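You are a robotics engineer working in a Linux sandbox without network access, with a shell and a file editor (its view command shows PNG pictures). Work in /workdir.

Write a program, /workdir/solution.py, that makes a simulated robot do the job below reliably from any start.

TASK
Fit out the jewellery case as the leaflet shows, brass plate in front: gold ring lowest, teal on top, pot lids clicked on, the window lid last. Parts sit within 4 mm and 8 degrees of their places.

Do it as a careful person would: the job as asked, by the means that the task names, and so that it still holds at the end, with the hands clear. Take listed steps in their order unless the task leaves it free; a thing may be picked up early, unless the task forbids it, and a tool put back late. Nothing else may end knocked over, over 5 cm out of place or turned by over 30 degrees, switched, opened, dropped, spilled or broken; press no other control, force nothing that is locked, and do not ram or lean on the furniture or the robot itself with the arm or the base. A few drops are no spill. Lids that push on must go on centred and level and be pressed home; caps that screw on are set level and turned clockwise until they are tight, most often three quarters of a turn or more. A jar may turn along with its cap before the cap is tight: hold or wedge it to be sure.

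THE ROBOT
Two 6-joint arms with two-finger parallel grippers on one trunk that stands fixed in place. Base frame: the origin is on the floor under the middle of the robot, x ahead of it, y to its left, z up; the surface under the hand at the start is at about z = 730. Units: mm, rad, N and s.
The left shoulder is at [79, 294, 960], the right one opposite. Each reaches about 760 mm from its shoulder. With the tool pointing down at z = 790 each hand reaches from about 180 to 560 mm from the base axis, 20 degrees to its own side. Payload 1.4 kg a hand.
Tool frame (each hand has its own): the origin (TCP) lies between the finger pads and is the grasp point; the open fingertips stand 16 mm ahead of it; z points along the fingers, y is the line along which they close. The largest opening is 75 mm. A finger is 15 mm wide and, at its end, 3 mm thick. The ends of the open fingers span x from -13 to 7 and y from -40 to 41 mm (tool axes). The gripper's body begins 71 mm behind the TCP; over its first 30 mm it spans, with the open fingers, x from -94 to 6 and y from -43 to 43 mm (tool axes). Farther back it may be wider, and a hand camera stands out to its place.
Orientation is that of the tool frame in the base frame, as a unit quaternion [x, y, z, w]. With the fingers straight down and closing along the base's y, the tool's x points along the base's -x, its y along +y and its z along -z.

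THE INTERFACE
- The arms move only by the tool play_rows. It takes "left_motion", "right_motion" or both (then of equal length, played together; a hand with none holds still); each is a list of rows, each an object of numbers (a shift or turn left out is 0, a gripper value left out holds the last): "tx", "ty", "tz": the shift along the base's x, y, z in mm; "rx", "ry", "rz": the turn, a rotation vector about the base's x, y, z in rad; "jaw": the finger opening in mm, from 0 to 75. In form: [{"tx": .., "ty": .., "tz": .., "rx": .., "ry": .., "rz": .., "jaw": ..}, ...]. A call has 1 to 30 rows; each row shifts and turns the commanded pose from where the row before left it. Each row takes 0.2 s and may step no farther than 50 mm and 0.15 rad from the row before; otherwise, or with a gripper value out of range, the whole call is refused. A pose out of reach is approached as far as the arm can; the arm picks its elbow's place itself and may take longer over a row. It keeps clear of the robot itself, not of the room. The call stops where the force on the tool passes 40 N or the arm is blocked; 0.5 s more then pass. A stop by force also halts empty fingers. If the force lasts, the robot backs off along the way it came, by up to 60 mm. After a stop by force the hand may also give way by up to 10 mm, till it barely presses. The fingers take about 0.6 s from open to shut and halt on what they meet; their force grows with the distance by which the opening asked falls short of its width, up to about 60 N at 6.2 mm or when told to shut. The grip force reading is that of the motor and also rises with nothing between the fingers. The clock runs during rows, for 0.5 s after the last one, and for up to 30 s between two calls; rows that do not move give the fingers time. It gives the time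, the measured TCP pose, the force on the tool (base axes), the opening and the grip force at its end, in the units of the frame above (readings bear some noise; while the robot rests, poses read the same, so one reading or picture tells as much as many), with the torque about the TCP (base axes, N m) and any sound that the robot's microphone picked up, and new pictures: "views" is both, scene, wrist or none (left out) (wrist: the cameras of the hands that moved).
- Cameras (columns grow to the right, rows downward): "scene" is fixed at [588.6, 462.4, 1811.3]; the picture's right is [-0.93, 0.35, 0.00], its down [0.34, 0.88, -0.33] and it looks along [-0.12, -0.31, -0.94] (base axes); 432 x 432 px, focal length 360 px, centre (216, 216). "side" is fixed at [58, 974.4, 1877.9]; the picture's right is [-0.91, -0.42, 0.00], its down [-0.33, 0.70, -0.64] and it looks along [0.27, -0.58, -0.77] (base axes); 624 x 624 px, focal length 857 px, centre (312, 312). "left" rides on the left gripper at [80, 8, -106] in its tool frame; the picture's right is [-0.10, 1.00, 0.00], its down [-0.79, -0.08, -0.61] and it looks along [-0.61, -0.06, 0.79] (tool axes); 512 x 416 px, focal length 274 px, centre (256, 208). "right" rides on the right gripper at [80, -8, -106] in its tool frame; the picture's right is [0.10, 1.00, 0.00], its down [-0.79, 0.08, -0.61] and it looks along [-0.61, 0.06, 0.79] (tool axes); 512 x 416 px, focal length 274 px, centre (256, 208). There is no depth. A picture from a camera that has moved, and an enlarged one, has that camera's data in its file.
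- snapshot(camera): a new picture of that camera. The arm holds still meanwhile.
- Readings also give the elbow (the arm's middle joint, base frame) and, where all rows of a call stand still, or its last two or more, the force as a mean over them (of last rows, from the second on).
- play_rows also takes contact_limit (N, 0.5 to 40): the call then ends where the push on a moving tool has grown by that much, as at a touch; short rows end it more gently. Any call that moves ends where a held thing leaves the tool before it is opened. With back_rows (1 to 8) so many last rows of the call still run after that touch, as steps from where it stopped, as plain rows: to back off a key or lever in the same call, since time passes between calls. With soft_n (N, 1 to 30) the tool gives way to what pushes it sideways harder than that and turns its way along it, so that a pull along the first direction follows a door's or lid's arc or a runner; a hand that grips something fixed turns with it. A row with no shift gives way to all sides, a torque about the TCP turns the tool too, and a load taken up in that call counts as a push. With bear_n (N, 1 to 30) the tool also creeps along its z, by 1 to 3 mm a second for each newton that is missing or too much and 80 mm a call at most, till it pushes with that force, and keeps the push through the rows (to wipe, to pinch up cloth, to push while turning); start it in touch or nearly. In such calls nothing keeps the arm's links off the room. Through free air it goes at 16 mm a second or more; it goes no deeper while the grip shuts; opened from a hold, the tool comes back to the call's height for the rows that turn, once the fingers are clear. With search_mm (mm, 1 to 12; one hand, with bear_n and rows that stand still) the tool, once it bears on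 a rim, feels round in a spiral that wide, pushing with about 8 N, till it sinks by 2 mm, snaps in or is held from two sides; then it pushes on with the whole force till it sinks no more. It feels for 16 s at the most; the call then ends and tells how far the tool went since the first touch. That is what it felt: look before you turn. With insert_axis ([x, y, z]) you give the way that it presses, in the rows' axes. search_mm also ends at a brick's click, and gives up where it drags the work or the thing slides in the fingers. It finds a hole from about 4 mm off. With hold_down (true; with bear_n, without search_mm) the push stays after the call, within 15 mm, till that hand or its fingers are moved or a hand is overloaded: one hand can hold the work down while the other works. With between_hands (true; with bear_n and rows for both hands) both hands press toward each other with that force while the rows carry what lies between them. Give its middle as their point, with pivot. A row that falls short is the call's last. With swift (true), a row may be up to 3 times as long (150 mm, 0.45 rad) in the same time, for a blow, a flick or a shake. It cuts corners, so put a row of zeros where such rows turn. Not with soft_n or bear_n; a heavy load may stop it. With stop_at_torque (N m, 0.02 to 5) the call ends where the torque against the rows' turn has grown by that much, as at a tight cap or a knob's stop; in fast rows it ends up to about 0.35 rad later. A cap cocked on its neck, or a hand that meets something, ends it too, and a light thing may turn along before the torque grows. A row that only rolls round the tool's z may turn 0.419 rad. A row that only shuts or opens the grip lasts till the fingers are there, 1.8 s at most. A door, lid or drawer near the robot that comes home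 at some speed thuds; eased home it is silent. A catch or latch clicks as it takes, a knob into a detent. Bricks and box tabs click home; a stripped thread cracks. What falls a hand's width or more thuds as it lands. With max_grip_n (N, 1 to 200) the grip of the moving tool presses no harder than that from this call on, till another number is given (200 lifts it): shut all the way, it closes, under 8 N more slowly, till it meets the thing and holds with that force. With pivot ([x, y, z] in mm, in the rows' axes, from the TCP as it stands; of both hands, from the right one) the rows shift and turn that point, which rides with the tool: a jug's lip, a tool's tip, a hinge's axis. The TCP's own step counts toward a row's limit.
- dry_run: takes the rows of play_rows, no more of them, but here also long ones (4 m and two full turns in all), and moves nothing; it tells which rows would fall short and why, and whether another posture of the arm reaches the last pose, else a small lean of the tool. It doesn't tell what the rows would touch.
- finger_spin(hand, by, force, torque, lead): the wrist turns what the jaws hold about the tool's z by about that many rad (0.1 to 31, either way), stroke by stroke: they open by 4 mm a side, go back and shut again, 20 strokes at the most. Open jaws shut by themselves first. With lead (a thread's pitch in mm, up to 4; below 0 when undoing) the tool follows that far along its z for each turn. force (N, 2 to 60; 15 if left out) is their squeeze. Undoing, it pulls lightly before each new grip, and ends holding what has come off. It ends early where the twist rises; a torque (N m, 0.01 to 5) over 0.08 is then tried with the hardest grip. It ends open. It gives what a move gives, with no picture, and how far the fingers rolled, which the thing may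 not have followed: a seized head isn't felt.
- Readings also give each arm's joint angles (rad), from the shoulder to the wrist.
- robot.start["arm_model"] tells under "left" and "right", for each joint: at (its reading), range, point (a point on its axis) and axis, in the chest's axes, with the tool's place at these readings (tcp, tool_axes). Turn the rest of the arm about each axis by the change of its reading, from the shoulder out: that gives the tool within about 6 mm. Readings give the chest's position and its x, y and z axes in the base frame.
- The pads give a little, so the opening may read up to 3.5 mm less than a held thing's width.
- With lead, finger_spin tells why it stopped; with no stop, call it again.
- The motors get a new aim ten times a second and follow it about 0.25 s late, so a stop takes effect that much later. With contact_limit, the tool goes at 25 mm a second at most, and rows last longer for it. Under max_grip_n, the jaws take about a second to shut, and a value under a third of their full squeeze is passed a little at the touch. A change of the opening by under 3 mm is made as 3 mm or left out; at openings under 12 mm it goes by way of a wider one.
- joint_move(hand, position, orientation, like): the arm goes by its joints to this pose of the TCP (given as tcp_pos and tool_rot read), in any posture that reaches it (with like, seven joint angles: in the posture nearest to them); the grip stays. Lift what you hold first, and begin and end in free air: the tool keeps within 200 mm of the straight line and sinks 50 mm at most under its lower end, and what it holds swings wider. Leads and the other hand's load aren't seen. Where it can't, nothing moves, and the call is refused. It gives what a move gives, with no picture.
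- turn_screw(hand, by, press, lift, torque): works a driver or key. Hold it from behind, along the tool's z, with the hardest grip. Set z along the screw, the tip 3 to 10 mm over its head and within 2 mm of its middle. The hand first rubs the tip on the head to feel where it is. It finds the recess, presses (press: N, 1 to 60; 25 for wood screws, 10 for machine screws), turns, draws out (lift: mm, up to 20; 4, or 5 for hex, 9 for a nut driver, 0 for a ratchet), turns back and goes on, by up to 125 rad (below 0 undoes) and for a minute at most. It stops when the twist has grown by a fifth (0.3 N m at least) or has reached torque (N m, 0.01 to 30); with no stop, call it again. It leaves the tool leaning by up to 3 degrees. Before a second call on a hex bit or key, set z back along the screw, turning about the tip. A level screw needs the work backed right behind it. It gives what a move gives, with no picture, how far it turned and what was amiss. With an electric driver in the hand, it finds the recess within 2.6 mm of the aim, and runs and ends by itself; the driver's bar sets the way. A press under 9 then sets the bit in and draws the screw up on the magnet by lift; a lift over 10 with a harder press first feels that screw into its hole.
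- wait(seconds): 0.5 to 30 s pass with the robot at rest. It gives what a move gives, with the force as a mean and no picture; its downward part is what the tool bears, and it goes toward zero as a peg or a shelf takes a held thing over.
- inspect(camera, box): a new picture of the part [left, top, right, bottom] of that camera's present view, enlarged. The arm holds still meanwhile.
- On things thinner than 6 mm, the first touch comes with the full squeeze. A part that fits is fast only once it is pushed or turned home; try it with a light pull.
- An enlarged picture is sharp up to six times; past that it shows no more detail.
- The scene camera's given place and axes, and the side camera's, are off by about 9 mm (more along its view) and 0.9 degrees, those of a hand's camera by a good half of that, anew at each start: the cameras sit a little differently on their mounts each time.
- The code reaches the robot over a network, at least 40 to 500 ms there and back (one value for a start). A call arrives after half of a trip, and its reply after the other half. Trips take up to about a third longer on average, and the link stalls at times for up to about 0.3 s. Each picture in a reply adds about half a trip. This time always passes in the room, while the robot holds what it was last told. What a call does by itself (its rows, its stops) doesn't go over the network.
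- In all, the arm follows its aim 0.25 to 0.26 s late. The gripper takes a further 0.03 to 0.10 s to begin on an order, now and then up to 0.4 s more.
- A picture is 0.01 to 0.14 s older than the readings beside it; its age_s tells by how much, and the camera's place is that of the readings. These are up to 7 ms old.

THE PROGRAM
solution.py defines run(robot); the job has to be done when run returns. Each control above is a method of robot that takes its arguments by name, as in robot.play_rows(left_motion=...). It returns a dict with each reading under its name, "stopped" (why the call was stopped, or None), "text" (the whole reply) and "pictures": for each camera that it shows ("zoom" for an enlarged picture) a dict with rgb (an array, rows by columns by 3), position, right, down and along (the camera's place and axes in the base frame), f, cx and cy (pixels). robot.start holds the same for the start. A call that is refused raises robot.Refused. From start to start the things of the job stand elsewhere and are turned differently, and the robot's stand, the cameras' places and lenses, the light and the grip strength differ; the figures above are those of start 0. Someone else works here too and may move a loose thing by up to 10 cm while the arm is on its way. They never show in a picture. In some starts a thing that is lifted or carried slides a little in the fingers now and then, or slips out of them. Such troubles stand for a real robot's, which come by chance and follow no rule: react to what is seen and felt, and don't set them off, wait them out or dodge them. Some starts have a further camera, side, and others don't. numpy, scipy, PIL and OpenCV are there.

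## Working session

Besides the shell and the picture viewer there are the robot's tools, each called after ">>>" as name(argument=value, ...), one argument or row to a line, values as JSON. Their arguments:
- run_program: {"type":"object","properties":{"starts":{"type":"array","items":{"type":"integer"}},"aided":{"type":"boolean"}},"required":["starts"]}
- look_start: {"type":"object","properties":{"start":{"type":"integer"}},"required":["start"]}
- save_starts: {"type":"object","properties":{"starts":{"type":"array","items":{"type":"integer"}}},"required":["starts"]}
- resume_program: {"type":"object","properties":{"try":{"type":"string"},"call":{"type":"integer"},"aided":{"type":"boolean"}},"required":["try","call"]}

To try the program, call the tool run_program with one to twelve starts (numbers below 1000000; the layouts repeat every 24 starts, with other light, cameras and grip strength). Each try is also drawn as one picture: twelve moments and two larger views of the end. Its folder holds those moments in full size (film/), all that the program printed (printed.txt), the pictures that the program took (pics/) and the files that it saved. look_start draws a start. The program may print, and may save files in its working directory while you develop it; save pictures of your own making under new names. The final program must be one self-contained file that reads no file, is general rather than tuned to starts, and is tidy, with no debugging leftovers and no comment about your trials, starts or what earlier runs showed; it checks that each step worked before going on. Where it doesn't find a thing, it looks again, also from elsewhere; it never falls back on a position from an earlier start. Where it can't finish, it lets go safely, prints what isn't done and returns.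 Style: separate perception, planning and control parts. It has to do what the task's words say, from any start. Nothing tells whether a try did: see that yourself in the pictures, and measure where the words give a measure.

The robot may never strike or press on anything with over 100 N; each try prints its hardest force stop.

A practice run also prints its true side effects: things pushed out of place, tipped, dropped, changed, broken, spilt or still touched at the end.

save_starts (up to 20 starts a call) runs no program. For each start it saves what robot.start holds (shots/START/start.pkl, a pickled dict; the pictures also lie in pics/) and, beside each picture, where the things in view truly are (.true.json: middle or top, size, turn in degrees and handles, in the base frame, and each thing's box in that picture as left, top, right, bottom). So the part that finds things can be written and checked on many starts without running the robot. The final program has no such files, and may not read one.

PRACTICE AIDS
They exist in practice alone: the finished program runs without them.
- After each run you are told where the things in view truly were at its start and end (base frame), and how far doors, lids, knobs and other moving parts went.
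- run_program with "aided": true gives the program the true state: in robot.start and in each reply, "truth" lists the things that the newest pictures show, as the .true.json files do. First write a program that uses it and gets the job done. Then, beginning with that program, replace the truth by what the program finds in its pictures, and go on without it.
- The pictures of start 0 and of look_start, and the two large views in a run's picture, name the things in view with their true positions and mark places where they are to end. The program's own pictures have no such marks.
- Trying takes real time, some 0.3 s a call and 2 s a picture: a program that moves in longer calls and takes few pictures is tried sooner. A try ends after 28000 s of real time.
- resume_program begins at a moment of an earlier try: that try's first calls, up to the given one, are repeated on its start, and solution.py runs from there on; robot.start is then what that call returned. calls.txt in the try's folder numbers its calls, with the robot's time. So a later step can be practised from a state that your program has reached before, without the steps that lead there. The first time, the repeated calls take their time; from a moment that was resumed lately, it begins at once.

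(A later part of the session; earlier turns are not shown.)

```bash
cd /workdir; cat exp/fit0.py; cat exp/fit2.py; cat exp/e5.py; cat tmp/mont.py; cat exp/rect.py
```

```text
import numpy as np, cv2, pickle, sys
from scipy.ndimage import gaussian_filter1d
from scipy.optimize import least_squares
sys.path.insert(0,'/workdir/exp')
from kin import *
OPP=np.array([[.33,.34,.33],[.8,-.8,0],[.35,.35,-.7]],np.float32)
class View:
    def __init__(s,p):
        s.rgb=p['rgb'];s.f=p['f'];s.c=np.array([p['cx'],p['cy']])
        R=Rot.from_matrix(np.array([p['right'],p['down'],p['along']]).T).as_matrix()
        s.T=T_(R,p['position']); s.Tread=s.T.copy()
        s.img=s.rgb.astype(np.float32)@OPP.T
        s.mask=np.ones(s.rgb.shape[:2],np.uint8)
    def proj(s,P,T=None):
        T=s.T if T is None else T
        X=(P-T[:3,3])@T[:3,:3]
        return s.f*X[...,:2]/X[...,2:]+s.c-0.5
def box(lo,hi):
    return np.vstack([np.eye(3),-np.eye(3)]),np.r_[hi,-np.array(lo)]
def blocked(eye,P,solids,m=0.6):
    d=eye-P;L=np.linalg.norm(d,axis=1);d=d/L[:,None];out=np.zeros(len(P),bool)
    for A,b in solids:
        den=d@A.T;num=(b-0.05)-P@A.T
        with np.errstate(all='ignore'): t=num/den
        tin=np.where(den<0,t,-1e9).max(1);tout=np.where(den>=0,t,1e9).min(1)
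        out|=(tout>np.maximum(tin,0)+0.02)&(tin<L)
    return out
def seg(a,b,n):
    a=np.array(a,float);b=np.array(b,float);t=(np.arange(n)+.5)/n
    return a+t[:,None]*(b-a),np.tile((b-a)/np.linalg.norm(b-a),(n,1))
def rect(x,y,z,n):
    c=[(-x,-y,z),(x,-y,z),(x,y,z),(-x,y,z)]
    return [seg(c[i],c[(i+1)%4],n) for i in range(4)]
def circ(c,r,n):
    a=np.arange(n)*2*np.pi/n
    return np.array(c)+r*np.c_[np.cos(a),np.sin(a),0*a],np.c_[-np.sin(a),np.cos(a),0*a]
G0=dict(ox=85,oy=120,ix=77,iy=112,h=56,zf=6,sx=39.5,sy=76,bx=39.5,ro=25.5,ri=23,zr=7.5)
def casemodel(g,eye):
    E=rect(g['ox'],g['oy'],g['h'],24)+rect(g['ix'],g['iy'],g['h'],24)+rect(g['ix'],g['iy'],g['zf'],20)+rect(g['ox'],g['oy'],0,16)
    for sx in(-1,1):
        for sy in(-1,1): E.append(seg((sx*g['ox'],sy*g['oy'],0),(sx*g['ox'],sy*g['oy'],g['h']),8))
    for c in[(-g['sx'],g['sy']),(-g['sx'],0),(-g['sx'],-g['sy']),(g['bx'],0)]:
        R=(g['ro']+g['ri'])/2;r=(g['ro']-g['ri'])/2
        P,t=circ((*c,g['zr']),R,30)
        v=P-eye;n=np.cross(v,t);n/=np.linalg.norm(n,axis=1)[:,None]
        E+=[(P+r*n,t),(P-r*n,t)]
    S=[box((-g['ox'],-g['oy'],0),(-g['ix'],g['oy'],g['h'])),box((g['ix'],-g['oy'],0),(g['ox'],g['oy'],g['h'])),
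       box((-g['ox'],-g['oy'],0),(g['ox'],-g['iy'],g['h'])),box((-g['ox'],g['iy'],0),(g['ox'],g['oy'],g['h'])),box((-g['ox'],-g['oy'],0),(g['ox'],g['oy'],g['zf']-1.5))]
    return np.vstack([e[0] for e in E]),np.vstack([e[1] for e in E]),S
def profiles(v,u,n,R):
    t=np.arange(-R-3,R+3.01,0.5,dtype=np.float32);tau=np.c_[-n[:,1],n[:,0]]
    acc=0
    for s in(-1.5,0,1.5):
        xy=(u+s*tau)[:,None,:]+t[None,:,None]*n[:,None,:]
        acc=acc+cv2.remap(v.img,xy[...,0].astype(np.float32),xy[...,1].astype(np.float32),cv2.INTER_CUBIC,borderMode=cv2.BORDER_REPLICATE)/3
    D=np.linalg.norm(gaussian_filter1d(acc,1.2,axis=1,order=1),axis=2)*2
    S=D/(gaussian_filter1d(acc[...,0],3,axis=1)+25)
    return t,D,S
def cands(t,D,S,K=4):
    pk=np.zeros(D.shape,bool);pk[:,5:-5]=((D[:,1:-1]>=D[:,:-2])&(D[:,1:-1]>D[:,2:]))[:,4:-4]
    i=np.argsort(-(S*pk),axis=1)[:,:K].clip(1,D.shape[1]-2);r=np.arange(len(D))[:,None]
    a,b,c=D[r,i-1],D[r,i],D[r,i+1]
    off=t[i]+0.25*((a-c)/np.minimum(a-2*b+c,-1e-6)).clip(-1,1)
    s=(S*pk)[r,i]; return off,s**2/(s**2+0.05**2)*(s>0.02)
def samples(v,T,g):
    P,tn,S=casemodel(g,T[:3,3])
    X=(P-T[:3,3])@T[:3,:3]
    u=v.proj(P,T);w=v.proj(P+tn*0.1,T)-u;w/=np.linalg.norm(w,axis=1)[:,None]+1e-12
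    H,W=v.mask.shape
    ok=(X[:,2]>20)&(u[:,0]>4)&(u[:,0]<W-5)&(u[:,1]>4)&(u[:,1]<H-5)&~blocked(T[:3,3],P,S)
    ok[ok]=v.mask[u[ok,1].astype(int),u[ok,0].astype(int)]>0
    return P,u,np.c_[-w[:,1],w[:,0]],ok
def delta(T,x): return T@T_(rv(x[3:]/200),x[:3])
def refine(v,T,g,sched=((8,4),(6,2.5),(4,1.5),(3,1),(3,.7))):
    for R,sg in sched:
        P,u,n,ok=samples(v,T,g);P,u,n=P[ok],u[ok],n[ok]
        if len(P)<20: return T,0,None
        off,w=cands(*profiles(v,u,n,R))
        J=np.stack([((v.proj(P,delta(T,np.eye(6)[k]*.01))-u)*n).sum(1)/.01 for k in range(6)],1)
        x=np.zeros(6)
        for it in range(8):
            r=off-(J@x)[:,None];p=w*np.exp(-.5*(r/sg)**2);p=p/(p.sum(1,keepdims=True)+.15)
            ww=p.sum(1);x=np.linalg.solve(J.T@(J*ww[:,None])/sg**2+np.eye(6)/30**2,J.T@((p*off).sum(1))/sg**2)
        T=delta(T,x)
    tgt=u+n*((p*off).sum(1)/(ww+1e-9))[:,None]
    return T,(w*np.exp(-.5*(r/sg)**2)).max(1).sum(),(np.where(ok)[0],tgt,n,ww)
def coarse(v,T,g,R=36):
    best=[]
    im=cv2.GaussianBlur(v.img,(0,0),1.5);gx=cv2.Sobel(im,-1,1,0)/8;gy=cv2.Sobel(im,-1,0,1)/8
    H,W=v.mask.shape
    for roll in(-.05,0,.05):
      for dz in(-8,8):
        Tr=T@T_(rv([0,0,roll]),[0,0,dz])
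        P,u,n,ok=samples(v,Tr,g);P=P[ok];n=n[ok]
        for a in np.arange(-R,R+1,3):
            for b in np.arange(-R,R+1,3):
                T2=Tr@T_(rv([a/274,b/274,0]),[0,0,0]);u=v.proj(P,T2)
                x=u[:,0].round().astype(int).clip(0,W-1);y=u[:,1].round().astype(int).clip(0,H-1)
                d=np.linalg.norm(gx[y,x]*n[:,:1]+gy[y,x]*n[:,1:],axis=1)-np.linalg.norm(gx[y,x]*n[:,1:]-gy[y,x]*n[:,:1],axis=1)
                best.append(((np.tanh(d/(im[y,x,0]+25)/0.05)*v.mask[y,x]).sum(),T2))
    best.sort(key=lambda b:-b[0])
    res=[refine(v,b[1],g) for b in best[:8]]
    return max(res,key=lambda r:r[1])
def draw(v,T,g,k=2):
    im=cv2.resize(v.rgb[:,:,::-1],None,fx=k,fy=k,interpolation=cv2.INTER_CUBIC)
    P,u,n,ok=samples(v,T,g)
    for p in u[ok]: cv2.circle(im,tuple(int(round(((c+.5)*k-.5)*16)) for c in p),16,(255,255,0),-1,cv2.LINE_AA,4)
    return im
def gmask(side):
    m=np.ones((416,512),np.uint8)
    if side=='left': polys=[[(178,170),(30,322),(100,416),(195,416),(192,180)],[(315,170),(315,416),(512,416),(490,310),(420,250),(335,170)],[(0,315),(512,315),(512,416),(0,416)]]
    else: polys=[[(512-x,y) for x,y in p] for p in[[(178,170),(30,322),(100,416),(195,416),(192,180)],[(315,170),(315,416),(512,416),(490,310),(420,250),(335,170)],[(0,315),(512,315),(512,416),(0,416)]]]
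    for p in polys: cv2.fillPoly(m,[np.array(p)],0)
    return cv2.erode(m,np.ones((15,15),np.uint8),borderValue=1)
if __name__=='__main__':
    run=sys.argv[1]
    start,log=pickle.load(open(run+'/log.pkl','rb'))
    t=[t for t in start['truth'] if 'case' in t['name']][0]
    C=T_(rv([0,0,np.radians(t['yaw']+90)]),[t['centre'][0]+1,t['centre'][1],736])
    out=[];ims=[]
    for e in log:
        if e['tag']!='cal':continue
        v=View(e['r']['pictures'][e['side']]);v.mask=gmask(e['side'])
        T0=np.linalg.inv(C)@v.T
        T,sc,m=coarse(v,T0,G0);T,sc,m=refine(v,T,G0)
        D=C@T;print(e['side'],int(sc),len(m[0]),(D[:3,3]-v.T[:3,3]).round(1),np.degrees(rvec(D[:3,:3]@v.T[:3,:3].T)).round(2),flush=True)
        out.append((e,T,sc,len(m[0])));ims.append(draw(v,T,G0,1))
    pickle.dump((start,C,out),open(run+'/fit.pkl','wb'))
    while len(ims)%6: ims.append(ims[0]*0)
    cv2.imwrite(run+'/fit.png',cv2.resize(np.vstack([np.hstack(ims[i:i+6])[:300] for i in range(0,len(ims),6)]),None,fx=.65,fy=.65,interpolation=cv2.INTER_AREA))
from fit0 import *
np.set_printoptions(precision=2,suppress=True,linewidth=200)
def grav(kin,q):
    # rough gravity torque (Nm)
    T,J,P=kin.fk(q,True);A=J[3:].T
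    ms=[(1.3,(P[1]+P[2])/2,1),(1.0,(P[2]+P[3])/2,2),(.45,(P[3]+P[4])/2,3),(.4,P[5],4),(.7,(T@[-40,0,-80,1])[:3],5)]
    tau=np.zeros(6)
    for m,c,k in ms:
        for j in range(k+1): tau[j]+=np.cross(c-P[j],[0,0,-9.81*m])@A[j]/1000
    return tau
for run in sys.argv[1:]:
    start,C,out=pickle.load(open(run+'/fit2.pkl','rb'))
    for side in('left','right'):
        kin=Kin(start,side);D=[]
        for e,T,sc,n in out:
            if e['side']!=side or sc<150: continue
            q=estq(kin,e['r'],side);v=View(e['r']['pictures'][side])
            qc,_=kin.ik(e['cmd'],q)
            D.append((q,T,np.linalg.inv(kin.fk(q))@v.T,grav(kin,q),qc-q))
        M=np.array([d[2] for d in D]);M0=T_(Rot.from_matrix(M[:,:3,:3]).mean().as_matrix(),M[:,:3,3].mean(0))
        print(run,side,len(D),'mount',M0[:3,3],M[:,:3,3].std(0),M0[:3,:3].T.round(4).tolist())
        def res(x,use):
            o=[]
            Cc=C@T_(rv([0,0,x[14]]),[x[12],x[13],0])
            for q,T,_,tau,lag in D:
                dq=x[:6]+use[0]*x[15:21]*tau+use[1]*x[21:27]*np.tanh(lag/0.005)+use[2]*x[27:33]*np.tanh(tau/0.03)
                P=kin.fk(q+dq)@M0@T_(rv(x[9:12]),x[6:9])
                E=Cc@T@np.linalg.inv(P)
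                c=(Cc@[0,0,30,1])[:3]
                o.append(np.r_[E[:3,:3]@c+E[:3,3]-c,rvec(E[:3,:3])*200])
            return np.array(o)
        pr=np.r_[[.04]*6,[4]*3,[.01]*3,1,1,.01,[.005]*3,[.02]*3,[.01]*6,[.01]*6]
        for use in((0,0,0),(1,0,0),(0,1,0),(1,1,0),(1,0,1),(1,1,1)):
            s=least_squares(lambda x:np.r_[res(x*pr,use).ravel()/.3,x],np.zeros(33));x=s.x*pr
            print(use,'rms',res(x,use).std(0),'off',x[:6]*1e3,'cam',x[6:9],x[9:12]*1e3)
            if use in((1,1,1),(1,0,1),(1,0,0)):print('     flex',x[15:21]*1e3,'lagplay',x[21:27]*1e3,'gravplay',x[27:33]*1e3)
def run(robot):
    log=[]; t0=time.time(); out=open('out.txt','w')
    a=Arm(robot,'left',log)
    np.set_printoptions(precision=1,suppress=True,linewidth=200,floatmode='fixed',sign=' ')
    a.go(T_(toolR(-0.2,0.25),[500,200,870]),hold=3)
    q0,_=a.kin.ik(a.cmd,joints(a.r,'left'))
    def Q(): return estq(a.kin,a.r,'left')
    def P(*x): print(*x,file=out)
    f=np.array([8,30,20,20,15,14])*1e-3
    S=np.array([1,1,-1,1,1,1])
    for sg in(1,-1):
      for k in range(6):
        s=S*sg;qt=q0+k*1e-3
        jplay(a,[qt-s*(f+.015)]*3+[qt+s*f*.0,qt+s*f]+[qt+s*f]*3)
        e=Q()-qt;jplay(a,[qt]);P('A',sg,k,e*1e3,'neutral',(Q()-qt)*1e3)
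    for amp in(1.0,1.25,1.5,1.75,2.0):
      for sg in(1,1,-1,-1):
        q=Q();s=S*sg
        jplay(a,[q+s*f*amp,q,q]);P('B',amp,sg,(Q()-q)*1e3*s)
    rng=np.random.default_rng(0)
    for n,hi,lo in((12,1.8,.7),(8,1.6,.8)):
      for k in range(6):
        qt=q0+rng.normal(0,.004,6);q=Q()
        jplay(a,[qt+S*f*A*(-1)**i for i,A in enumerate(np.linspace(hi,lo,n))]+[qt]);P('C',n,(q-qt)*1e3,'->',(Q()-qt)*1e3)
    out.close()
    print(time.time()-t0)
    pickle.dump((robot.start,log),open('log.pkl','wb'))
import sys,cv2,numpy as np
out=sys.argv[1]; cols=int(sys.argv[2]); w=int(sys.argv[3]); fs=sys.argv[4:]
ims=[]
for f in fs:
    im=cv2.imread(f); h=int(round(im.shape[0]*w/im.shape[1]))
    im=cv2.resize(im,(w,h),interpolation=cv2.INTER_CUBIC if w>im.shape[1] else cv2.INTER_AREA)
    cv2.putText(im,f.split('/')[-1][:-4],(4,16),0,0.5,(0,255,255),1)
    ims.append(im)
H=max(i.shape[0] for i in ims)
ims=[np.pad(i,((0,H-i.shape[0]),(0,0),(0,0))) for i in ims]
while len(ims)%cols: ims.append(np.zeros_like(ims[0]))
cv2.imwrite(out,np.vstack([np.hstack(ims[i:i+cols]) for i in range(0,len(ims),cols)]))
from fit0 import *
def ortho(v,T,O,ex,ey,xr,yr,k=8,grid=10,Tcam=None):
    # picture resampled on plane O+x ex+y ey (frame T)
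    xs=np.arange(xr[0],xr[1],1/k);ys=np.arange(yr[0],yr[1],1/k)
    X,Y=np.meshgrid(xs,ys);P=np.array(O)+X[...,None]*np.array(ex)+Y[...,None]*np.array(ey)
    u=v.proj(P@T[:3,:3].T+T[:3,3],Tcam).astype(np.float32)
    im=cv2.remap(v.rgb[:,:,::-1].copy(),u[...,0],u[...,1],cv2.INTER_CUBIC);o=im.copy()
    for x in range(int(np.ceil(xr[0]/grid))*grid,xr[1],grid):
        cv2.line(o,(int((x-xr[0])*k),0),(int((x-xr[0])*k),im.shape[0]),(0,255,255),1);cv2.putText(im,str(x),(int((x-xr[0])*k)+2,12),0,.45,(255,0,0),1);cv2.putText(o,str(x),(int((x-xr[0])*k)+2,12),0,.45,(255,0,0),1)
    for y in range(int(np.ceil(yr[0]/grid))*grid,yr[1],grid):
        cv2.line(o,(0,int((y-yr[0])*k)),(im.shape[1],int((y-yr[0])*k)),(0,255,255),1);cv2.putText(im,str(y),(2,int((y-yr[0])*k)-2),0,.45,(255,0,0),1);cv2.putText(o,str(y),(2,int((y-yr[0])*k)-2),0,.45,(255,0,0),1)
    return cv2.addWeighted(im,.6,o,.4,0)
def hcat(ims):
    H=max(i.shape[0] for i in ims);return np.hstack([np.pad(i,((0,H-i.shape[0]),(0,4),(0,0))) for i in ims])
```

View /workdir/start0/pics/000_side.png

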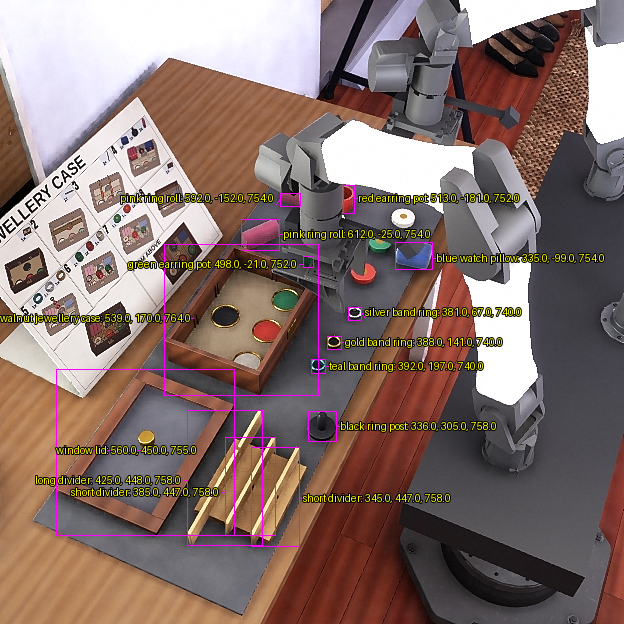

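```bash
cd /workdir; ls runs/010_start23 runs/010_start23/pics | head -80; ls runs/00[3-8]*/pics | head -120; cat tmp/tab2.py; cat shots/0/pics/000_side.true.json | head -60
```

```text
runs/010_start23:
G0.png
G1.png
G2.png
calls.txt
div_0.png
div_1.png
film
film.png
g0_30.png
g0_75.png
g1_30.png
g1_75.png
g2_0.png
knob_0.png
log.pkl
pics
post_0.png
pot_0.png
pot_1.png
printed.txt
rib2_0.png
rib_0.png
rib_1.png
ring_0.png
solution.py

runs/010_start23/pics:
000_left.json
000_left.png
000_right.json
000_right.png
000_scene.json
000_scene.png
000_side.json
000_side.png
005_zoom.json
005_zoom.png
007_zoom.json
007_zoom.png
008_zoom.json
008_zoom.png
011_zoom.json
011_zoom.png
013_zoom.json
013_zoom.png
014_zoom.json
014_zoom.png
019_zoom.json
019_zoom.png
020_zoom.json
020_zoom.png
025_left.json
025_left.png
026_left.json
026_left.png
028_left.json
028_left.png
029_left.json
029_left.png
030_left.json
030_left.png
032_left.json
032_left.png
033_left.json
033_left.png
036_right.json
036_right.png
037_right.json
037_right.png
038_right.json
038_right.png
040_right.json
040_right.png
041_right.json
041_right.png
042_right.json
042_right.png
044_right.json
044_right.png
runs/003_start2/pics:
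000_left.json
000_left.png
000_right.json
000_right.png
000_scene.json
000_scene.png
000_side.json
000_side.png
001_zoom.json
001_zoom.png

runs/004_start8/pics:
000_left.json
000_left.png
000_right.json
000_right.png
000_scene.json
000_scene.png
000_side.json
000_side.png
001_zoom.json
001_zoom.png
002_zoom.json
002_zoom.png
003_zoom.json
003_zoom.png
004_zoom.json
004_zoom.png
005_zoom.json
005_zoom.png
006_zoom.json
006_zoom.png
007_zoom.json
007_zoom.png
008_zoom.json
008_zoom.png
009_zoom.json
009_zoom.png
010_zoom.json
010_zoom.png
011_zoom.json
011_zoom.png
012_zoom.json
012_zoom.png

runs/005_start21/pics:
000_left.json
000_left.png
000_right.json
000_right.png
000_scene.json
000_scene.png
000_side.json
000_side.png
001_zoom.json
001_zoom.png
002_zoom.json
002_zoom.png
003_zoom.json
003_zoom.png
004_zoom.json
004_zoom.png
005_zoom.json
005_zoom.png
006_zoom.json
006_zoom.png
007_zoom.json
007_zoom.png
008_zoom.json
008_zoom.png
009_zoom.json
009_zoom.png

runs/006_start5/pics:
000_left.json
000_left.png
000_right.json
000_right.png
000_scene.json
000_scene.png
000_side.json
000_side.png

runs/007_start0/pics:
000_left.json
000_left.png
000_right.json
000_right.png
000_scene.json
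000_scene.png
000_side.json
000_side.png

runs/008_start0/pics:
000_left.json
000_left.png
000_right.json
000_right.png
000_scene.json
000_scene.png
000_side.json
000_side.png

runs/008_start1/pics:
000_left.json
000_left.png
000_right.json
000_right.png
000_scene.json
000_scene.png
000_side.json
000_side.png

runs/008_start2/pics:
000_left.json
000_left.png
000_right.json
000_right.png
000_scene.json
import json,collections,numpy as np
L=np.array([60,300]);R=np.array([60,-300])
for s in range(24):
    seen={}
    for c in ('scene','side','left','right'):
        for t in json.load(open(f'shots/{s}/pics/000_{c}.true.json'))['things']:
            seen[(t['name'],tuple(t['centre']))]=t
    o=f'{s:2d} '
    for (n,c),t in seen.items():
        p=np.array(c[:2]); dl=np.linalg.norm(p-L);dr=np.linalg.norm(p-R)
        if 'case' in n: o+=f'case L{dl:.0f} R{dr:.0f} | '
        if 'roll' in n or 'pillow' in n: o+=f"{n.split()[-1]} L{dl:.0f} R{dr:.0f}"+(f" t{t['tilt']}" if t['tilt'] else '')+'; '
        if 'lid' in n: o+=f'lid L{dl:.0f} '
        if 'red' in n: o+=f'red L{dl:.0f} R{dr:.0f} '
        if 'post' in n and t['tilt']: o+=f"POST tilt {t['tilt']} "
    print(o)
{"time_s": 0.0, "things": [{"name": "walnut jewellery case", "centre": [539.0, 170.0, 764.0], "size": [240.0, 172.0, 56.0], "yaw": -89.0, "tilt": 0, "foot_top_z": [736.0, 792.0], "box": [164, 244, 318, 395]}, {"name": "long divider", "centre": [425.0, 448.0, 758.0], "size": [223.0, 5.0, 34.0], "yaw": -89.0, "tilt": 0, "foot_top_z": [741.0, 775.0], "box": [187, 410, 262, 545]}, {"name": "short divider", "centre": [385.0, 447.0, 758.0], "size": [153.0, 5.0, 34.0], "yaw": -89.0, "tilt": 0, "foot_top_z": [741.0, 775.0], "box": [225, 437, 275, 535]}, {"name": "short divider", "centre": [345.0, 447.0, 758.0], "size": [153.0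, 5.0, 34.0], "yaw": -89.0, "tilt": 0, "foot_top_z": [741.0, 775.0], "box": [251, 447, 299, 546]}, {"name": "pink ring roll", "centre": [424.0, -281.0, 754.0], "size": [21.0, 71.0, 36.0], "yaw": 137.0, "tilt": 0, "foot_top_z": [736.0, 772.0]}, {"name": "pink ring roll", "centre": [612.0, -25.0, 754.0], "size": [21.0, 71.0, 36.0], "yaw": 148.0, "tilt": 0, "foot_top_z": [736.0, 772.0], "box": [241, 219, 279, 250]}, {"name": "pink ring roll", "centre": [592.0, -152.0, 754.0], "size": [21.0, 71.0, 36.0], "yaw": -84.0, "tilt": 0, "foot_top_z": [736.0, 772.0], "box": [280, 193, 300, 206]}, {"name": "blue watch pillow", "centre": [335.0, -99.0, 754.0], "size": [62.0, 44.0, 36.0], "yaw": -171.0, "tilt": 0, "foot_top_z": [736.0, 772.0], "box": [395, 242, 432, 269]}, {"name": "black ring post", "centre": [336.0, 305.0, 758.0], "size": [44.0, 44.0, 44.0], "yaw": -35.0, "tilt": 0, "foot_top_z": [736.0, 780.0], "box": [308, 411, 336, 441]}, {"name": "gold band ring", "centre": [388.0, 141.0, 740.0], "size": [24.0, 24.0, 9.0], "yaw": 149.0, "tilt": 0, "foot_top_z": [736.0, 745.0], "box": [327, 336, 341, 349]}, {"name": "silver band ring", "centre": [381.0, 67.0, 740.0], "size": [24.0, 24.0, 9.0], "yaw": -89.0, "tilt": 0, "foot_top_z": [736.0, 745.0], "box": [348, 307, 361, 320]}, {"name": "teal band ring", "centre": [392.0, 197.0, 740.0], "size": [24.0, 24.0, 9.0], "yaw": 89.0, "tilt": 0, "foot_top_z": [736.0, 745.0], "box": [311, 359, 325, 373]}, {"name": "white earring pot", "centre": [499.0, -106.0, 752.0], "size": [44.0, 44.0, 32.0], "yaw": -89.0, "tilt": 0, "foot_top_z": [736.0, 768.0]}, {"name": "red earring pot", "centre": [513.0, -181.0, 752.0], "size": [44.0, 44.0, 32.0], "yaw": 179.0, "tilt": 0, "foot_top_z": [736.0, 768.0], "box": [343, 185, 354, 213]}, {"name": "green earring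 pot", "centre": [498.0, -21.0, 752.0], "size": [44.0, 44.0, 32.0], "yaw": -89.0, "tilt": 0, "foot_top_z": [736.0, 768.0], "box": [303, 256, 313, 267]}, {"name": "window lid", "centre": [560.0, 450.0, 755.0], "size": [240.0, 170.0, 39.0], "yaw": -89.0, "tilt": 0, "foot_top_z": [736.0, 775.0], "box": [56, 369, 234, 535]}]}
```

```bash
cd /workdir; python tmp/mont.py tmp/m.png 3 640 runs/010_start23/{div_0,div_1,knob_0,post_0,pot_0,pot_1,ring_0,rib_0,g1_30}.png; ls runs/004_start8/pics/*zoom.png runs/005_start21/pics/*zoom.png; python tmp/tab2.py
```

```text
runs/004_start8/pics/001_zoom.png
runs/004_start8/pics/002_zoom.png
runs/004_start8/pics/003_zoom.png
runs/004_start8/pics/004_zoom.png
runs/004_start8/pics/005_zoom.png
runs/004_start8/pics/006_zoom.png
runs/004_start8/pics/007_zoom.png
runs/004_start8/pics/008_zoom.png
runs/004_start8/pics/009_zoom.png
runs/004_start8/pics/010_zoom.png
runs/004_start8/pics/011_zoom.png
runs/004_start8/pics/012_zoom.png
runs/005_start21/pics/001_zoom.png
runs/005_start21/pics/002_zoom.png
runs/005_start21/pics/003_zoom.png
runs/005_start21/pics/004_zoom.png
runs/005_start21/pics/005_zoom.png
runs/005_start21/pics/006_zoom.png
runs/005_start21/pics/007_zoom.png
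runs/005_start21/pics/008_zoom.png
runs/005_start21/pics/009_zoom.png
 0 case L496 R671 | roll L686 R364; roll L641 R617; roll L698 R552; pillow L485 R341; red L661 R468 lid L522 
 1 case L554 R586 | roll L792 R550; roll L697 R575; roll L899 R634 t6; pillow L866 R491 t9; red L768 R441 lid L510 
 2 case L492 R711 | roll L409 R403; roll L603 R578; roll L482 R320 t9; pillow L694 R644; red L623 R469 lid L548 
 3 case L492 R569 | roll L782 R523; roll L799 R465; roll L749 R325; pillow L541 R231 t9; red L714 R398 lid L457 
 4 case L532 R615 | roll L657 R271; roll L871 R631 t6; roll L764 R543; pillow L850 R517 t9; red L728 R440 lid L514 
 5 case L560 R686 | roll L847 R715; roll L719 R376; roll L792 R617; pillow L901 R645 t8; red L709 R500 lid L571 
 6 case L532 R615 | roll L828 R533; roll L724 R589; roll L816 R452 t9; pillow L829 R612 t8; red L728 R440 lid L514 
 7 case L400 R602 | roll L590 R458; roll L604 R503; roll L630 R252; pillow L735 R481; red L574 R343 lid L434 
 8 case L480 R570 | roll L729 R530; roll L769 R403; roll L820 R579 t6; pillow L660 R534; red L701 R389 lid L450 
 9 case L375 R544 | roll L771 R471 t7; roll L719 R474 t7; roll L603 R414; pillow L703 R380; red L604 R298 lid L376 
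10 case L528 R628 | roll L568 R290; roll L723 R360; roll L474 R377; pillow L824 R627 t7; red L713 R441 lid L521 
11 case L383 R647 | roll L509 R516; roll L556 R259; roll L612 R521; pillow L686 R534 t8; red L547 R356 lid L451 
12 case L466 R611 | roll L816 R540; roll L603 R232; roll L768 R573 t8; pillow L716 R385; red L658 R396 lid L473 
13 case L562 R680 | roll L639 R323 t10; roll L863 R562 t90; roll L706 R652; pillow L788 R574; POST tilt 17 red L733 R502 lid L561 
14 case L466 R611 | roll L756 R630; roll L623 R534; roll L661 R249; pillow L790 R505; red L658 R396 lid L473 
15 case L444 R676 | roll L444 R271 t90; roll L633 R383; roll L772 R607 t5; pillow L565 R569; red L599 R430 lid L495 
16 case L449 R532 | roll L784 R459; roll L628 R498; roll L763 R580; pillow L700 R446; red L707 R357 lid L411 
17 case L575 R660 | roll L621 R323; roll L735 R577; roll L869 R599; pillow L816 R675 t9; red L745 R480 lid L572 
18 case L442 R681 | roll L573 R629; roll L731 R549; roll L572 R567; pillow L613 R355; red L589 R427 lid L501 
19 case L574 R686 | roll L739 R638; roll L774 R460; roll L832 R680 t10; pillow L813 R569; red L735 R500 lid L580 
20 case L499 R682 | roll L644 R655; roll L781 R650; roll L442 R379; pillow L731 R437 t9; red L663 R453 lid L535 
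21 case L428 R560 | roll L694 R348; roll L700 R555 t5; roll L577 R491; pillow L763 R438; red L646 R341 lid L419 
22 case L561 R682 | roll L689 R640; roll L643 R355; roll L793 R665; pillow L485 R401; red L736 R489 lid L565 
23 case L494 R675 | roll L786 R624 t8; roll L416 R420; roll L675 R363; pillow L708 R556; red L651 R451 lid L527 
```

View /workdir/tmp/m.png

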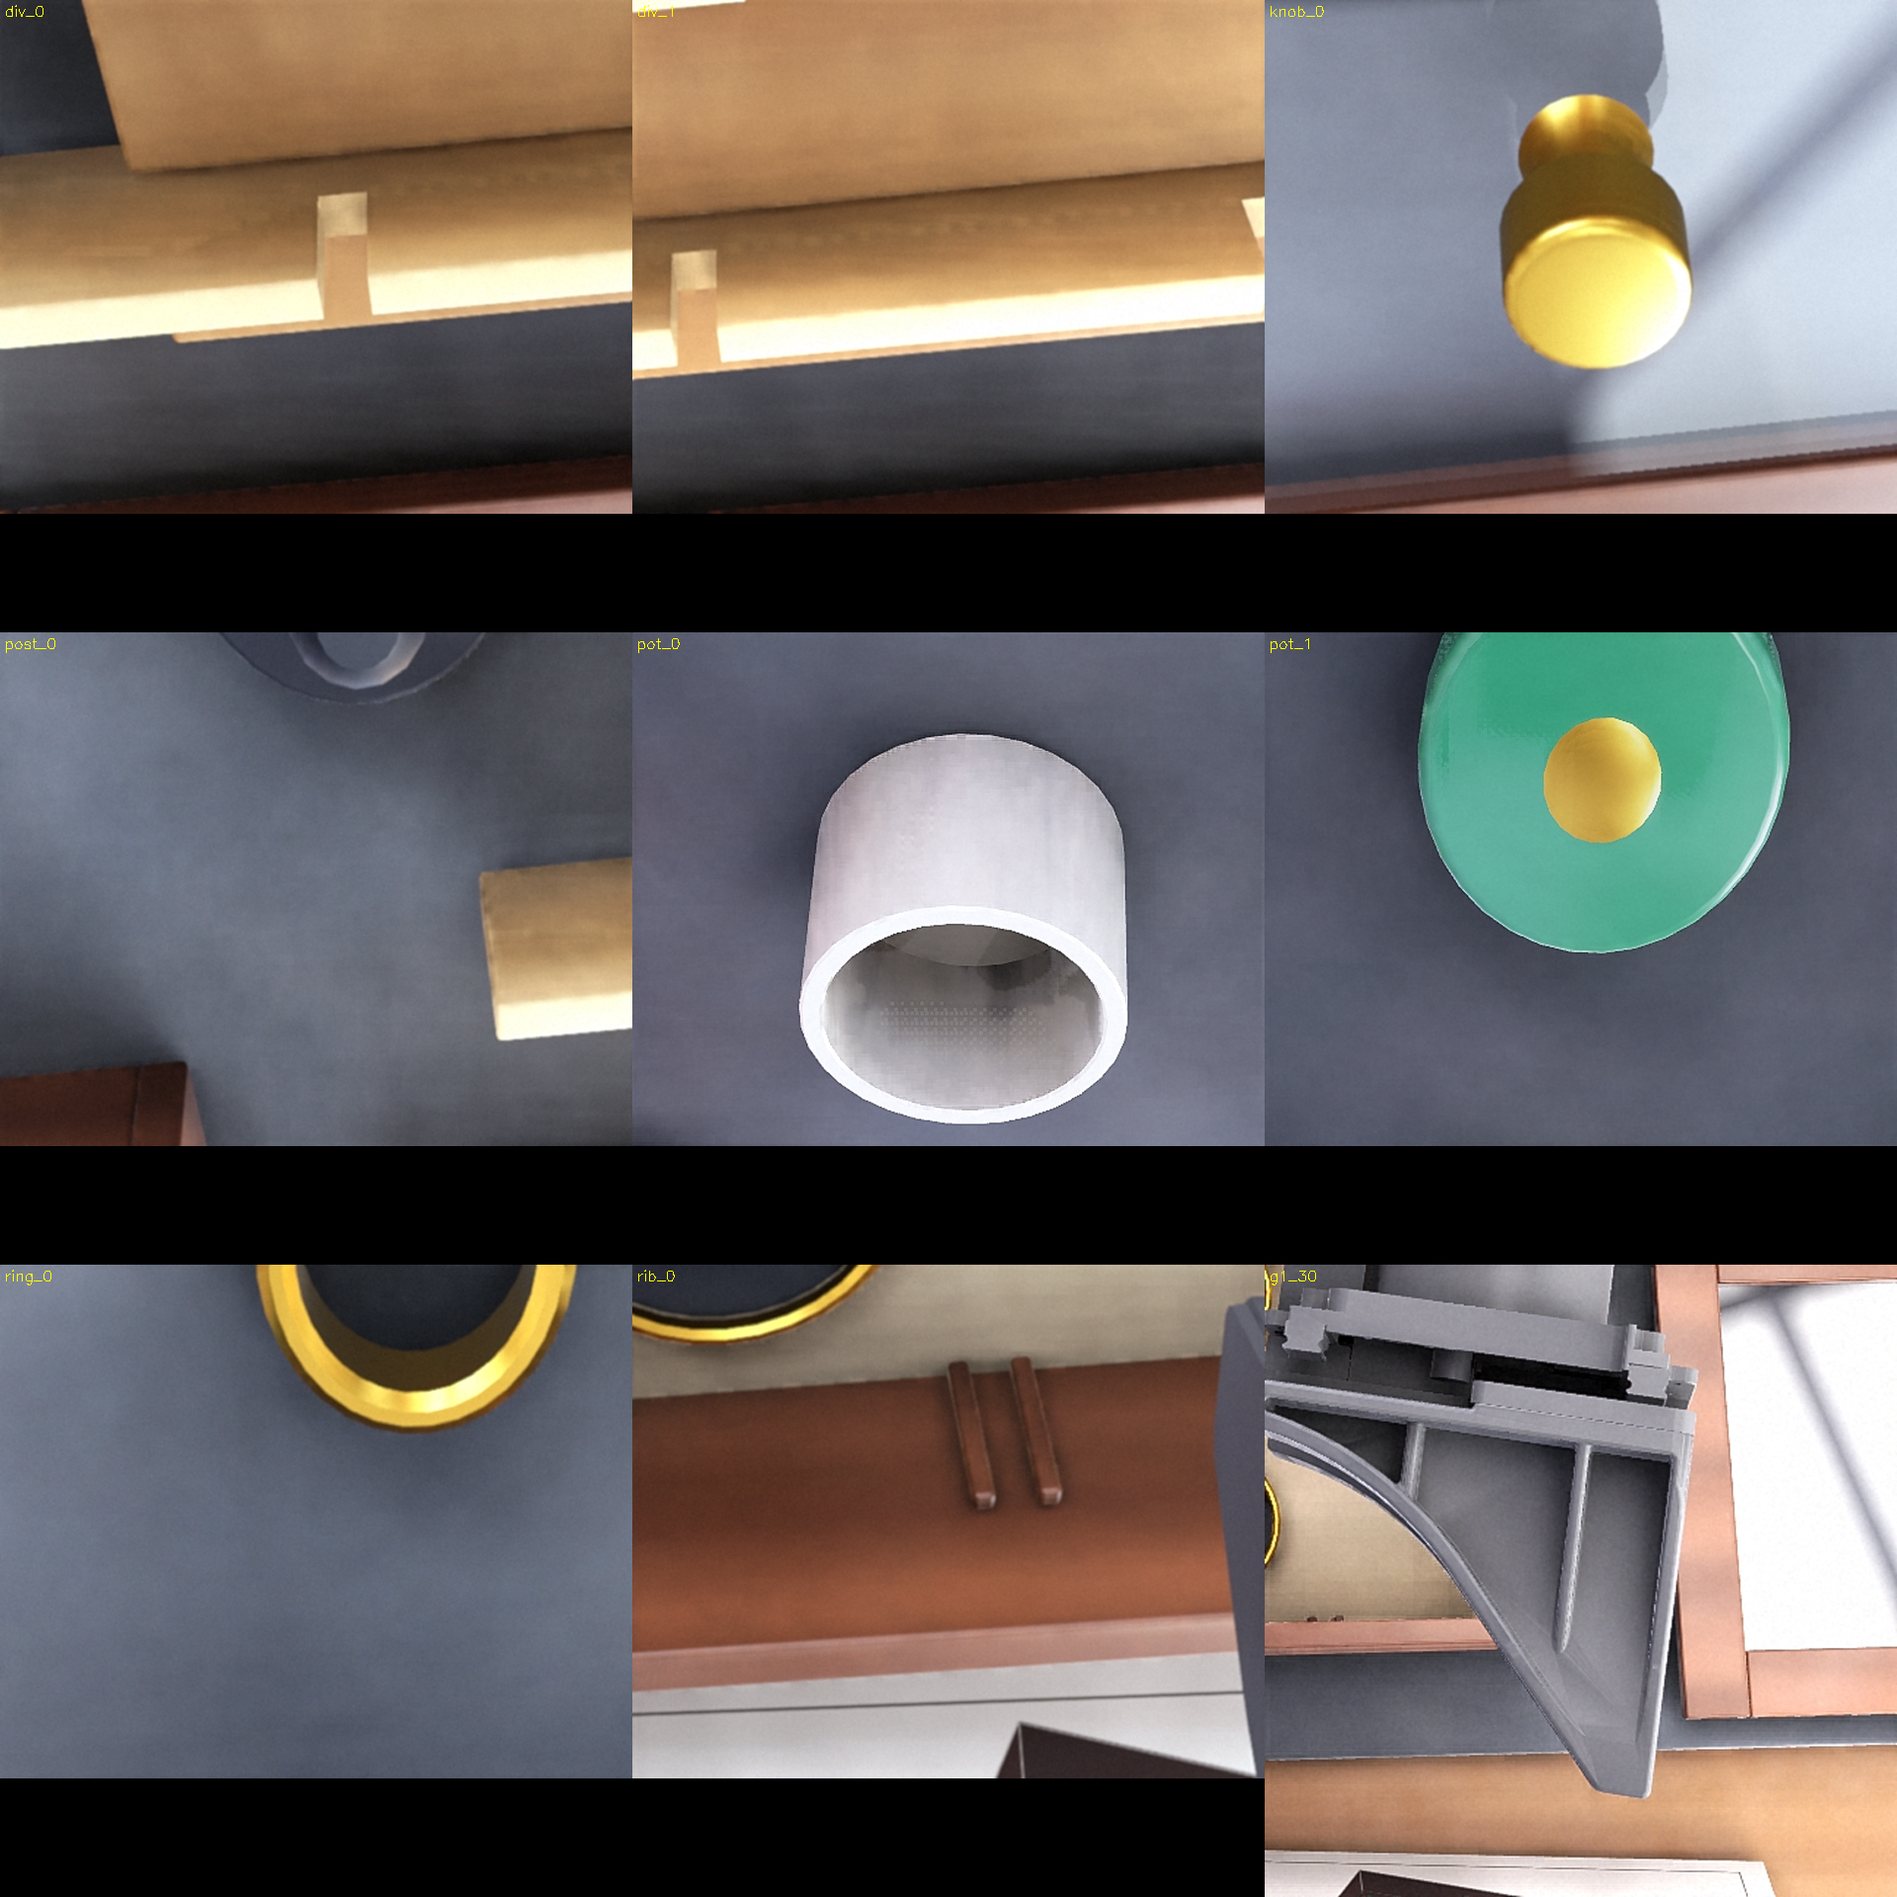

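```bash
cd /workdir; cat exp/e4.py | head -60; cat runs/011_start0/out.txt | head -70; cat runs/011_start0/calls.txt | head -5; python - <<'E'
import pickle
s,log=pickle.load(open('runs/011_start0/log.pkl','rb'))
print(log[3]['r']['text'])
print(s['text'][:1500])
E
```

```text
def run(robot):
    log=[]; t0=time.time()
    tr={t['name']:t for t in robot.start['truth']}
    c=np.array(tr['walnut jewellery case']['centre'])
    L=Arm(robot,'left',log);R=Arm(robot,'right',log)
    p=robot.start['pictures']
    def proj(c,P):
        d=np.array(P)-c['position']; z=d@c['along']
        return np.array([c['cx']+c['f']*(d@c['right'])/z, c['cy']+c['f']*(d@c['down'])/z])
    def zoom(cam,pic,P,h,tag,a):
        u=proj(pic,P);h=h*pic['f']/np.linalg.norm(P-pic['position']);H,W=pic['rgb'].shape[:2]
        b=[int(max(0,u[0]-h)),int(max(0,u[1]-h*H/W)),int(min(W,u[0]+h)),int(min(H,u[1]+h*H/W))]
        try:
            r=robot.inspect(camera=cam,box=b); log.append(dict(tag=tag,side=a.side,r=dict(r),state=dict(a.r,pictures=None)))
            cv2.imwrite(f'{tag}.png',r['pictures']['zoom']['rgb'][:,:,::-1])
        except robot.Refused as e: print(tag,e)
    R.go(T_(toolR(-0.3,0),[300,-350,980]))
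    cam=p['scene']['position']
    P=np.array([cam[0]-20,cam[1]+120,1080.])
    L.go(T_(toolR(0,0.6),[420,200,1080]))
    ray=(P-cam)/np.linalg.norm(P-cam)
    z=np.array([1,-0.2,0.]);z-=ray*(z@ray);z/=np.linalg.norm(z)
    R0=np.array([ray,np.cross(z,ray),z]).T
    for k,roll in enumerate((0,np.pi/2,-np.pi/2)):
        if k==2: L.go(T_(R0,P))
        for jaw in (75,30) if k<2 else (0,):
            L.go(T_(R0@rv([0,0,roll]),P),jaw=jaw,hold=5);M=pose(L.r,'left')
            zoom('scene',p['scene'],(M@[-20*(k>0),0,-25,1])[:3],75,f'g{k}_{jaw}',L)
        zoom('scene',p['scene'],(M@[-20,0,-110,1])[:3],170,f'G{k}',L)
    L.go(T_(R0,P),jaw=75)
    L.go(T_(toolR(0,0.6),[420,200,1080]))
    # fingers against the lid
    for a,pp in ((L,c+[-70,0,170]),(R,c+[-100,-250,170])):
        a.go(T_(toolR(0,0),pp),hold=4)
        for jaw in (75,60,45,30,15,0,75):
            a.go(a.cmd,jaw=jaw,hold=5,views='wrist',tag='jaw')
    # close-ups
    L.go(T_(toolR(0,0),c+[-100,0,150]),jaw=75)
    def close(a,T,pts,tag):
        a.go(T,hold=5,views='wrist',tag=tag);pic=a.r['pictures'][a.side]
        for i,(P,h) in enumerate(pts): zoom(a.side,pic,np.array(P),h,f'{tag}_{i}',a)
    close(L,T_(toolR(0,0.2),c+[-20,0,110]),[(c+[78,38,0],45),(c+[40,0,-22],50)],'rib')
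    close(L,T_(toolR(0,0.1,1.5),c+[-40,40,120]),[(c+[0,-112,0],45)],'rib2')
    L.go(T_(toolR(0,0),c+[-100,0,170]))
    d=np.array(tr['long divider']['centre']);w=np.array(tr['window lid']['centre'])
    close(L,T_(toolR(0,0.4),d+[10,-20,120]),[(d+[0,-38,0],45),(d+[-40,0,0],45)],'div')
    close(L,T_(toolR(0,0.5),w+[-10,0,100]),[(w+[0,0,5],45),(w+[-85,-120,-10],45)],'knob')
    d=np.array(tr['black ring post']['centre'])
    close(L,T_(toolR(0,0.3),d+[40,0,110]),[(d,45)],'post')
    d=np.array(tr['gold band ring']['centre'])
    close(L,T_(toolR(0,0.3),d+[40,0,110]),[(d,30)],'ring')
    d=np.array(tr['white earring pot']['centre'])
    close(R,T_(toolR(0,0.45),d+[-60,0,110]),[(d,45),(d+[-110,0,-10],45)],'pot')
    print(time.time()-t0)
    pickle.dump((robot.start,log),open('log.pkl','wb'))
A 1 0 [ 3.6  1.7  3.1 -0.9  2.9  3.4] neutral [ 1.5  1.4  0.5  0.6  1.2  2.2]
A 1 1 [-0.0 -0.1 -0.4 -4.5 -3.2  2.2] neutral [-0.4 -0.6 -2.0 -1.5 -3.4  2.1]
A 1 2 [ 4.2 -0.4  9.5 -3.0  4.7  3.4] neutral [ 1.4 -2.1  9.2 -2.3  2.5  2.1]
A 1 3 [ 2.9  0.1  3.0 -2.5 -0.9  3.5] neutral [-1.3 -0.4  2.1 -2.6 -4.0  2.7]
A 1 4 [ 5.8  4.1 -0.8  0.6  4.3  6.6] neutral [ 1.6  3.1 -1.7  0.7  1.5  4.8]
A 1 5 [ 3.1  7.8 -9.2  5.3  0.0  3.0] neutral [ 0.3  6.3 -9.5  4.6 -1.8  2.8]
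A -1 0 [-1.1  8.1 -1.3  7.8  3.6 -1.6] neutral [ 0.8 10.1  1.5  6.0  4.1 -1.5]
A -1 1 [-1.7  7.3  2.7  4.4  2.9 -6.4] neutral [ 1.1  7.4  4.4  4.1  3.0 -4.8]
A -1 2 [-5.9  5.4 13.8  1.6 -4.0 -7.5] neutral [-1.9  6.7 14.8  1.3 -0.8 -5.6]
A -1 3 [-5.8  5.0 14.8 -2.0 -0.0 -8.2] neutral [-2.8  6.0 17.1 -2.5  0.7 -6.7]
A -1 4 [-2.9  8.2  5.1  3.8  1.4 -7.3] neutral [ 0.6  8.8  7.5  1.6  3.1 -5.8]
A -1 5 [-6.1  4.5 14.4 -3.9 -2.9 -8.4] neutral [-3.0  5.3 15.1 -3.9 -2.4 -6.6]
B 1.0 1 [ 0.5  1.3  0.7  0.2  0.1  0.2]
B 1.0 1 [ 0.6  0.9  0.8  0.1  1.1  2.0]
B 1.0 -1 [ 0.8  0.7  0.5  0.2  1.0  0.1]
B 1.0 -1 [-0.4  0.2 -0.0 -0.3 -0.2 -0.1]
B 1.25 1 [-1.3  0.0 -0.6 -0.5  0.2  0.8]
B 1.25 1 [-0.3 -0.1  0.1  0.2  0.1 -0.2]
B 1.25 -1 [ 0.6  0.5  9.0 -0.5  0.6  0.1]
B 1.25 -1 [-1.0 -0.4  4.2  0.5 -0.6 -0.4]
B 1.5 1 [ 1.9  1.1  3.7  2.7  0.5  0.7]
B 1.5 1 [ 0.5 -0.0 -0.0  0.1 -0.1  1.4]
B 1.5 -1 [-0.3 -0.2  5.5 -0.1  0.4  0.7]
B 1.5 -1 [ 0.2  0.1  5.2  0.2  0.2  0.1]
B 1.75 1 [ 0.1  4.8  6.2  4.4 -0.3  2.2]
B 1.75 1 [ 0.7  0.8 -0.7 -0.3  0.9  1.4]
B 1.75 -1 [ 1.2  0.4  6.8 -0.1  0.2  1.7]
B 1.75 -1 [  0.1   0.3  14.4   3.4   0.6   2.0]
B 2.0 1 [ 0.0  7.0  4.5  2.6  2.9  2.1]
B 2.0 1 [-0.4  4.4  3.1  3.7  0.4  1.8]
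B 2.0 -1 [  2.4   4.6  19.4   5.6   1.4   6.8]
B 2.0 -1 [  0.2   1.5  10.8   2.5   1.8   2.0]
C 12 [ 0.1 23.5 75.7  2.6  5.2 -3.4] -> [ 1.0 18.2 14.1  4.3  5.4 -1.5]
C 12 [-3.7 13.9 19.5  9.7  5.8 -0.2] -> [-1.0 13.9  8.7  6.9  4.9  0.3]
C 12 [ 13.5  18.5  10.8   4.7   4.6   1.7] -> [  2.8  16.7   8.1   3.3   3.5   1.4]
C 12 [-8.1 11.7  3.6 -5.1  4.0 -1.3] -> [-2.0 11.7  2.8 -4.5  3.5 -1.3]
C 12 [-4.0 15.5  5.2  4.6  2.7 -0.7] -> [-0.6 15.4  2.5  4.8  3.5  0.3]
C 12 [ 7.1 16.6  0.2 -1.1  0.8 -0.3] -> [ 2.5 16.2  1.4 -0.0  1.3  1.5]
C 8 [ 1.1 15.9 -2.3 -3.8  7.2 -3.1] -> [ 1.7 13.5  7.4 -4.8  6.8 -2.8]
C 8 [-6.3  9.8  9.5  2.5 -4.0 -4.6] -> [-1.9 10.0  5.1  2.7 -2.2 -1.6]
C 8 [-3.8  7.9  4.7  6.3  3.6  3.6] -> [ 1.2  8.6  0.3  5.7  3.4  3.1]
C 8 [13.6 12.3  0.0 -2.0  8.1  8.3] -> [ 4.1 11.2  0.9 -1.7  6.2  3.8]
C 8 [ 0.7 17.4 -4.4  3.1  0.1  2.2] -> [ 2.3 17.3 -0.1  3.4  1.5  2.1]
C 8 [-5.8  7.3  4.3 10.3  2.6 -1.7] -> [-2.0  8.0  3.6  8.7  2.5 -1.0]
1 2.8 s play_rows
2 5.3 s play_rows
3 6.4 s play_rows
4 9.0 s play_rows
5 10.1 s play_rows
time: 9.0
left_tcp_pos: [500.4, 199.0, 869.5]
left_tool_rot: [0.098, 0.987, -0.014, 0.125]
left_force: [-7.7, 2.1, 0.1]
left_mean force: [-8.48, 2.31, -0.79]
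left_ft_torque: [-0.12, -0.07, -0.09]
left_finger_gap: 74.9
left_gripper_force: 0.1
left_joint angles: [0.225, 0.686, 0.0, 1.328, 0.876, 1.574, 0.026]
left_elbow: [242.9, 258.1, 1164.0]
right_tcp_pos: [316.1, -109.4, 964.8]
right_tool_rot: [-0.008, 1.0, 0.0, 0.008]
right_force: [0.3, -0.6, -0.1]
right_mean force: [0.14, 0.09, -0.18]
right_ft_torque: [-0.02, 0.01, -0.02]
right_finger_gap: 74.9
right_gripper_force: 0.1
right_joint angles: [0.572, 0.309, 0.0, 1.525, 1.293, 1.58, 0.555]
right_elbow: [143.9, -246.0, 1210.9]
left joints allow a turn about the tool's z of: [2.094, -2.094]
chest position: [0.0, -0.1, 959.9]
chest axes: [[1.0, 0.0, 0.0], [0.0, 1.0, 0.0], [0.0, 0.0, 1.0]]
time: 0.0
left_tcp_pos: [343.3, 197.1, 964.0]
left_tool_rot: [0.005, 1.0, -0.004, 0.008]
left_force: [0.1, -0.1, 0.8]
left_ft_torque: [-0.03, -0.05, -0.02]
left_finger_gap: 74.9
left_gripper_force: 0.1
left_joint angles: [0.305, 0.257, 0.0, 1.595, 1.272, 1.569, 0.293]
left_elbow: [143.1, 273.7, 1215.1]
right_tcp_pos: [316.1, -109.6, 964.8]
right_tool_rot: [-0.008, 1.0, 0.0, 0.008]
right_force: [-0.2, 0.1, 0.2]
right_ft_torque: [0.0, 0.0, 0.02]
right_finger_gap: 74.9
right_gripper_force: 0.0
right_joint angles: [0.571, 0.309, 0.0, 1.525, 1.293, 1.58, 0.555]
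right_elbow: [143.9, -246.0, 1210.9]
chest position: [0.0, -0.1, 959.9]
chest axes: [[1.0, -0.0004, 0.0], [0.0004, 1.0, 0.0], [0.0, 0.0, 1.0]]
```

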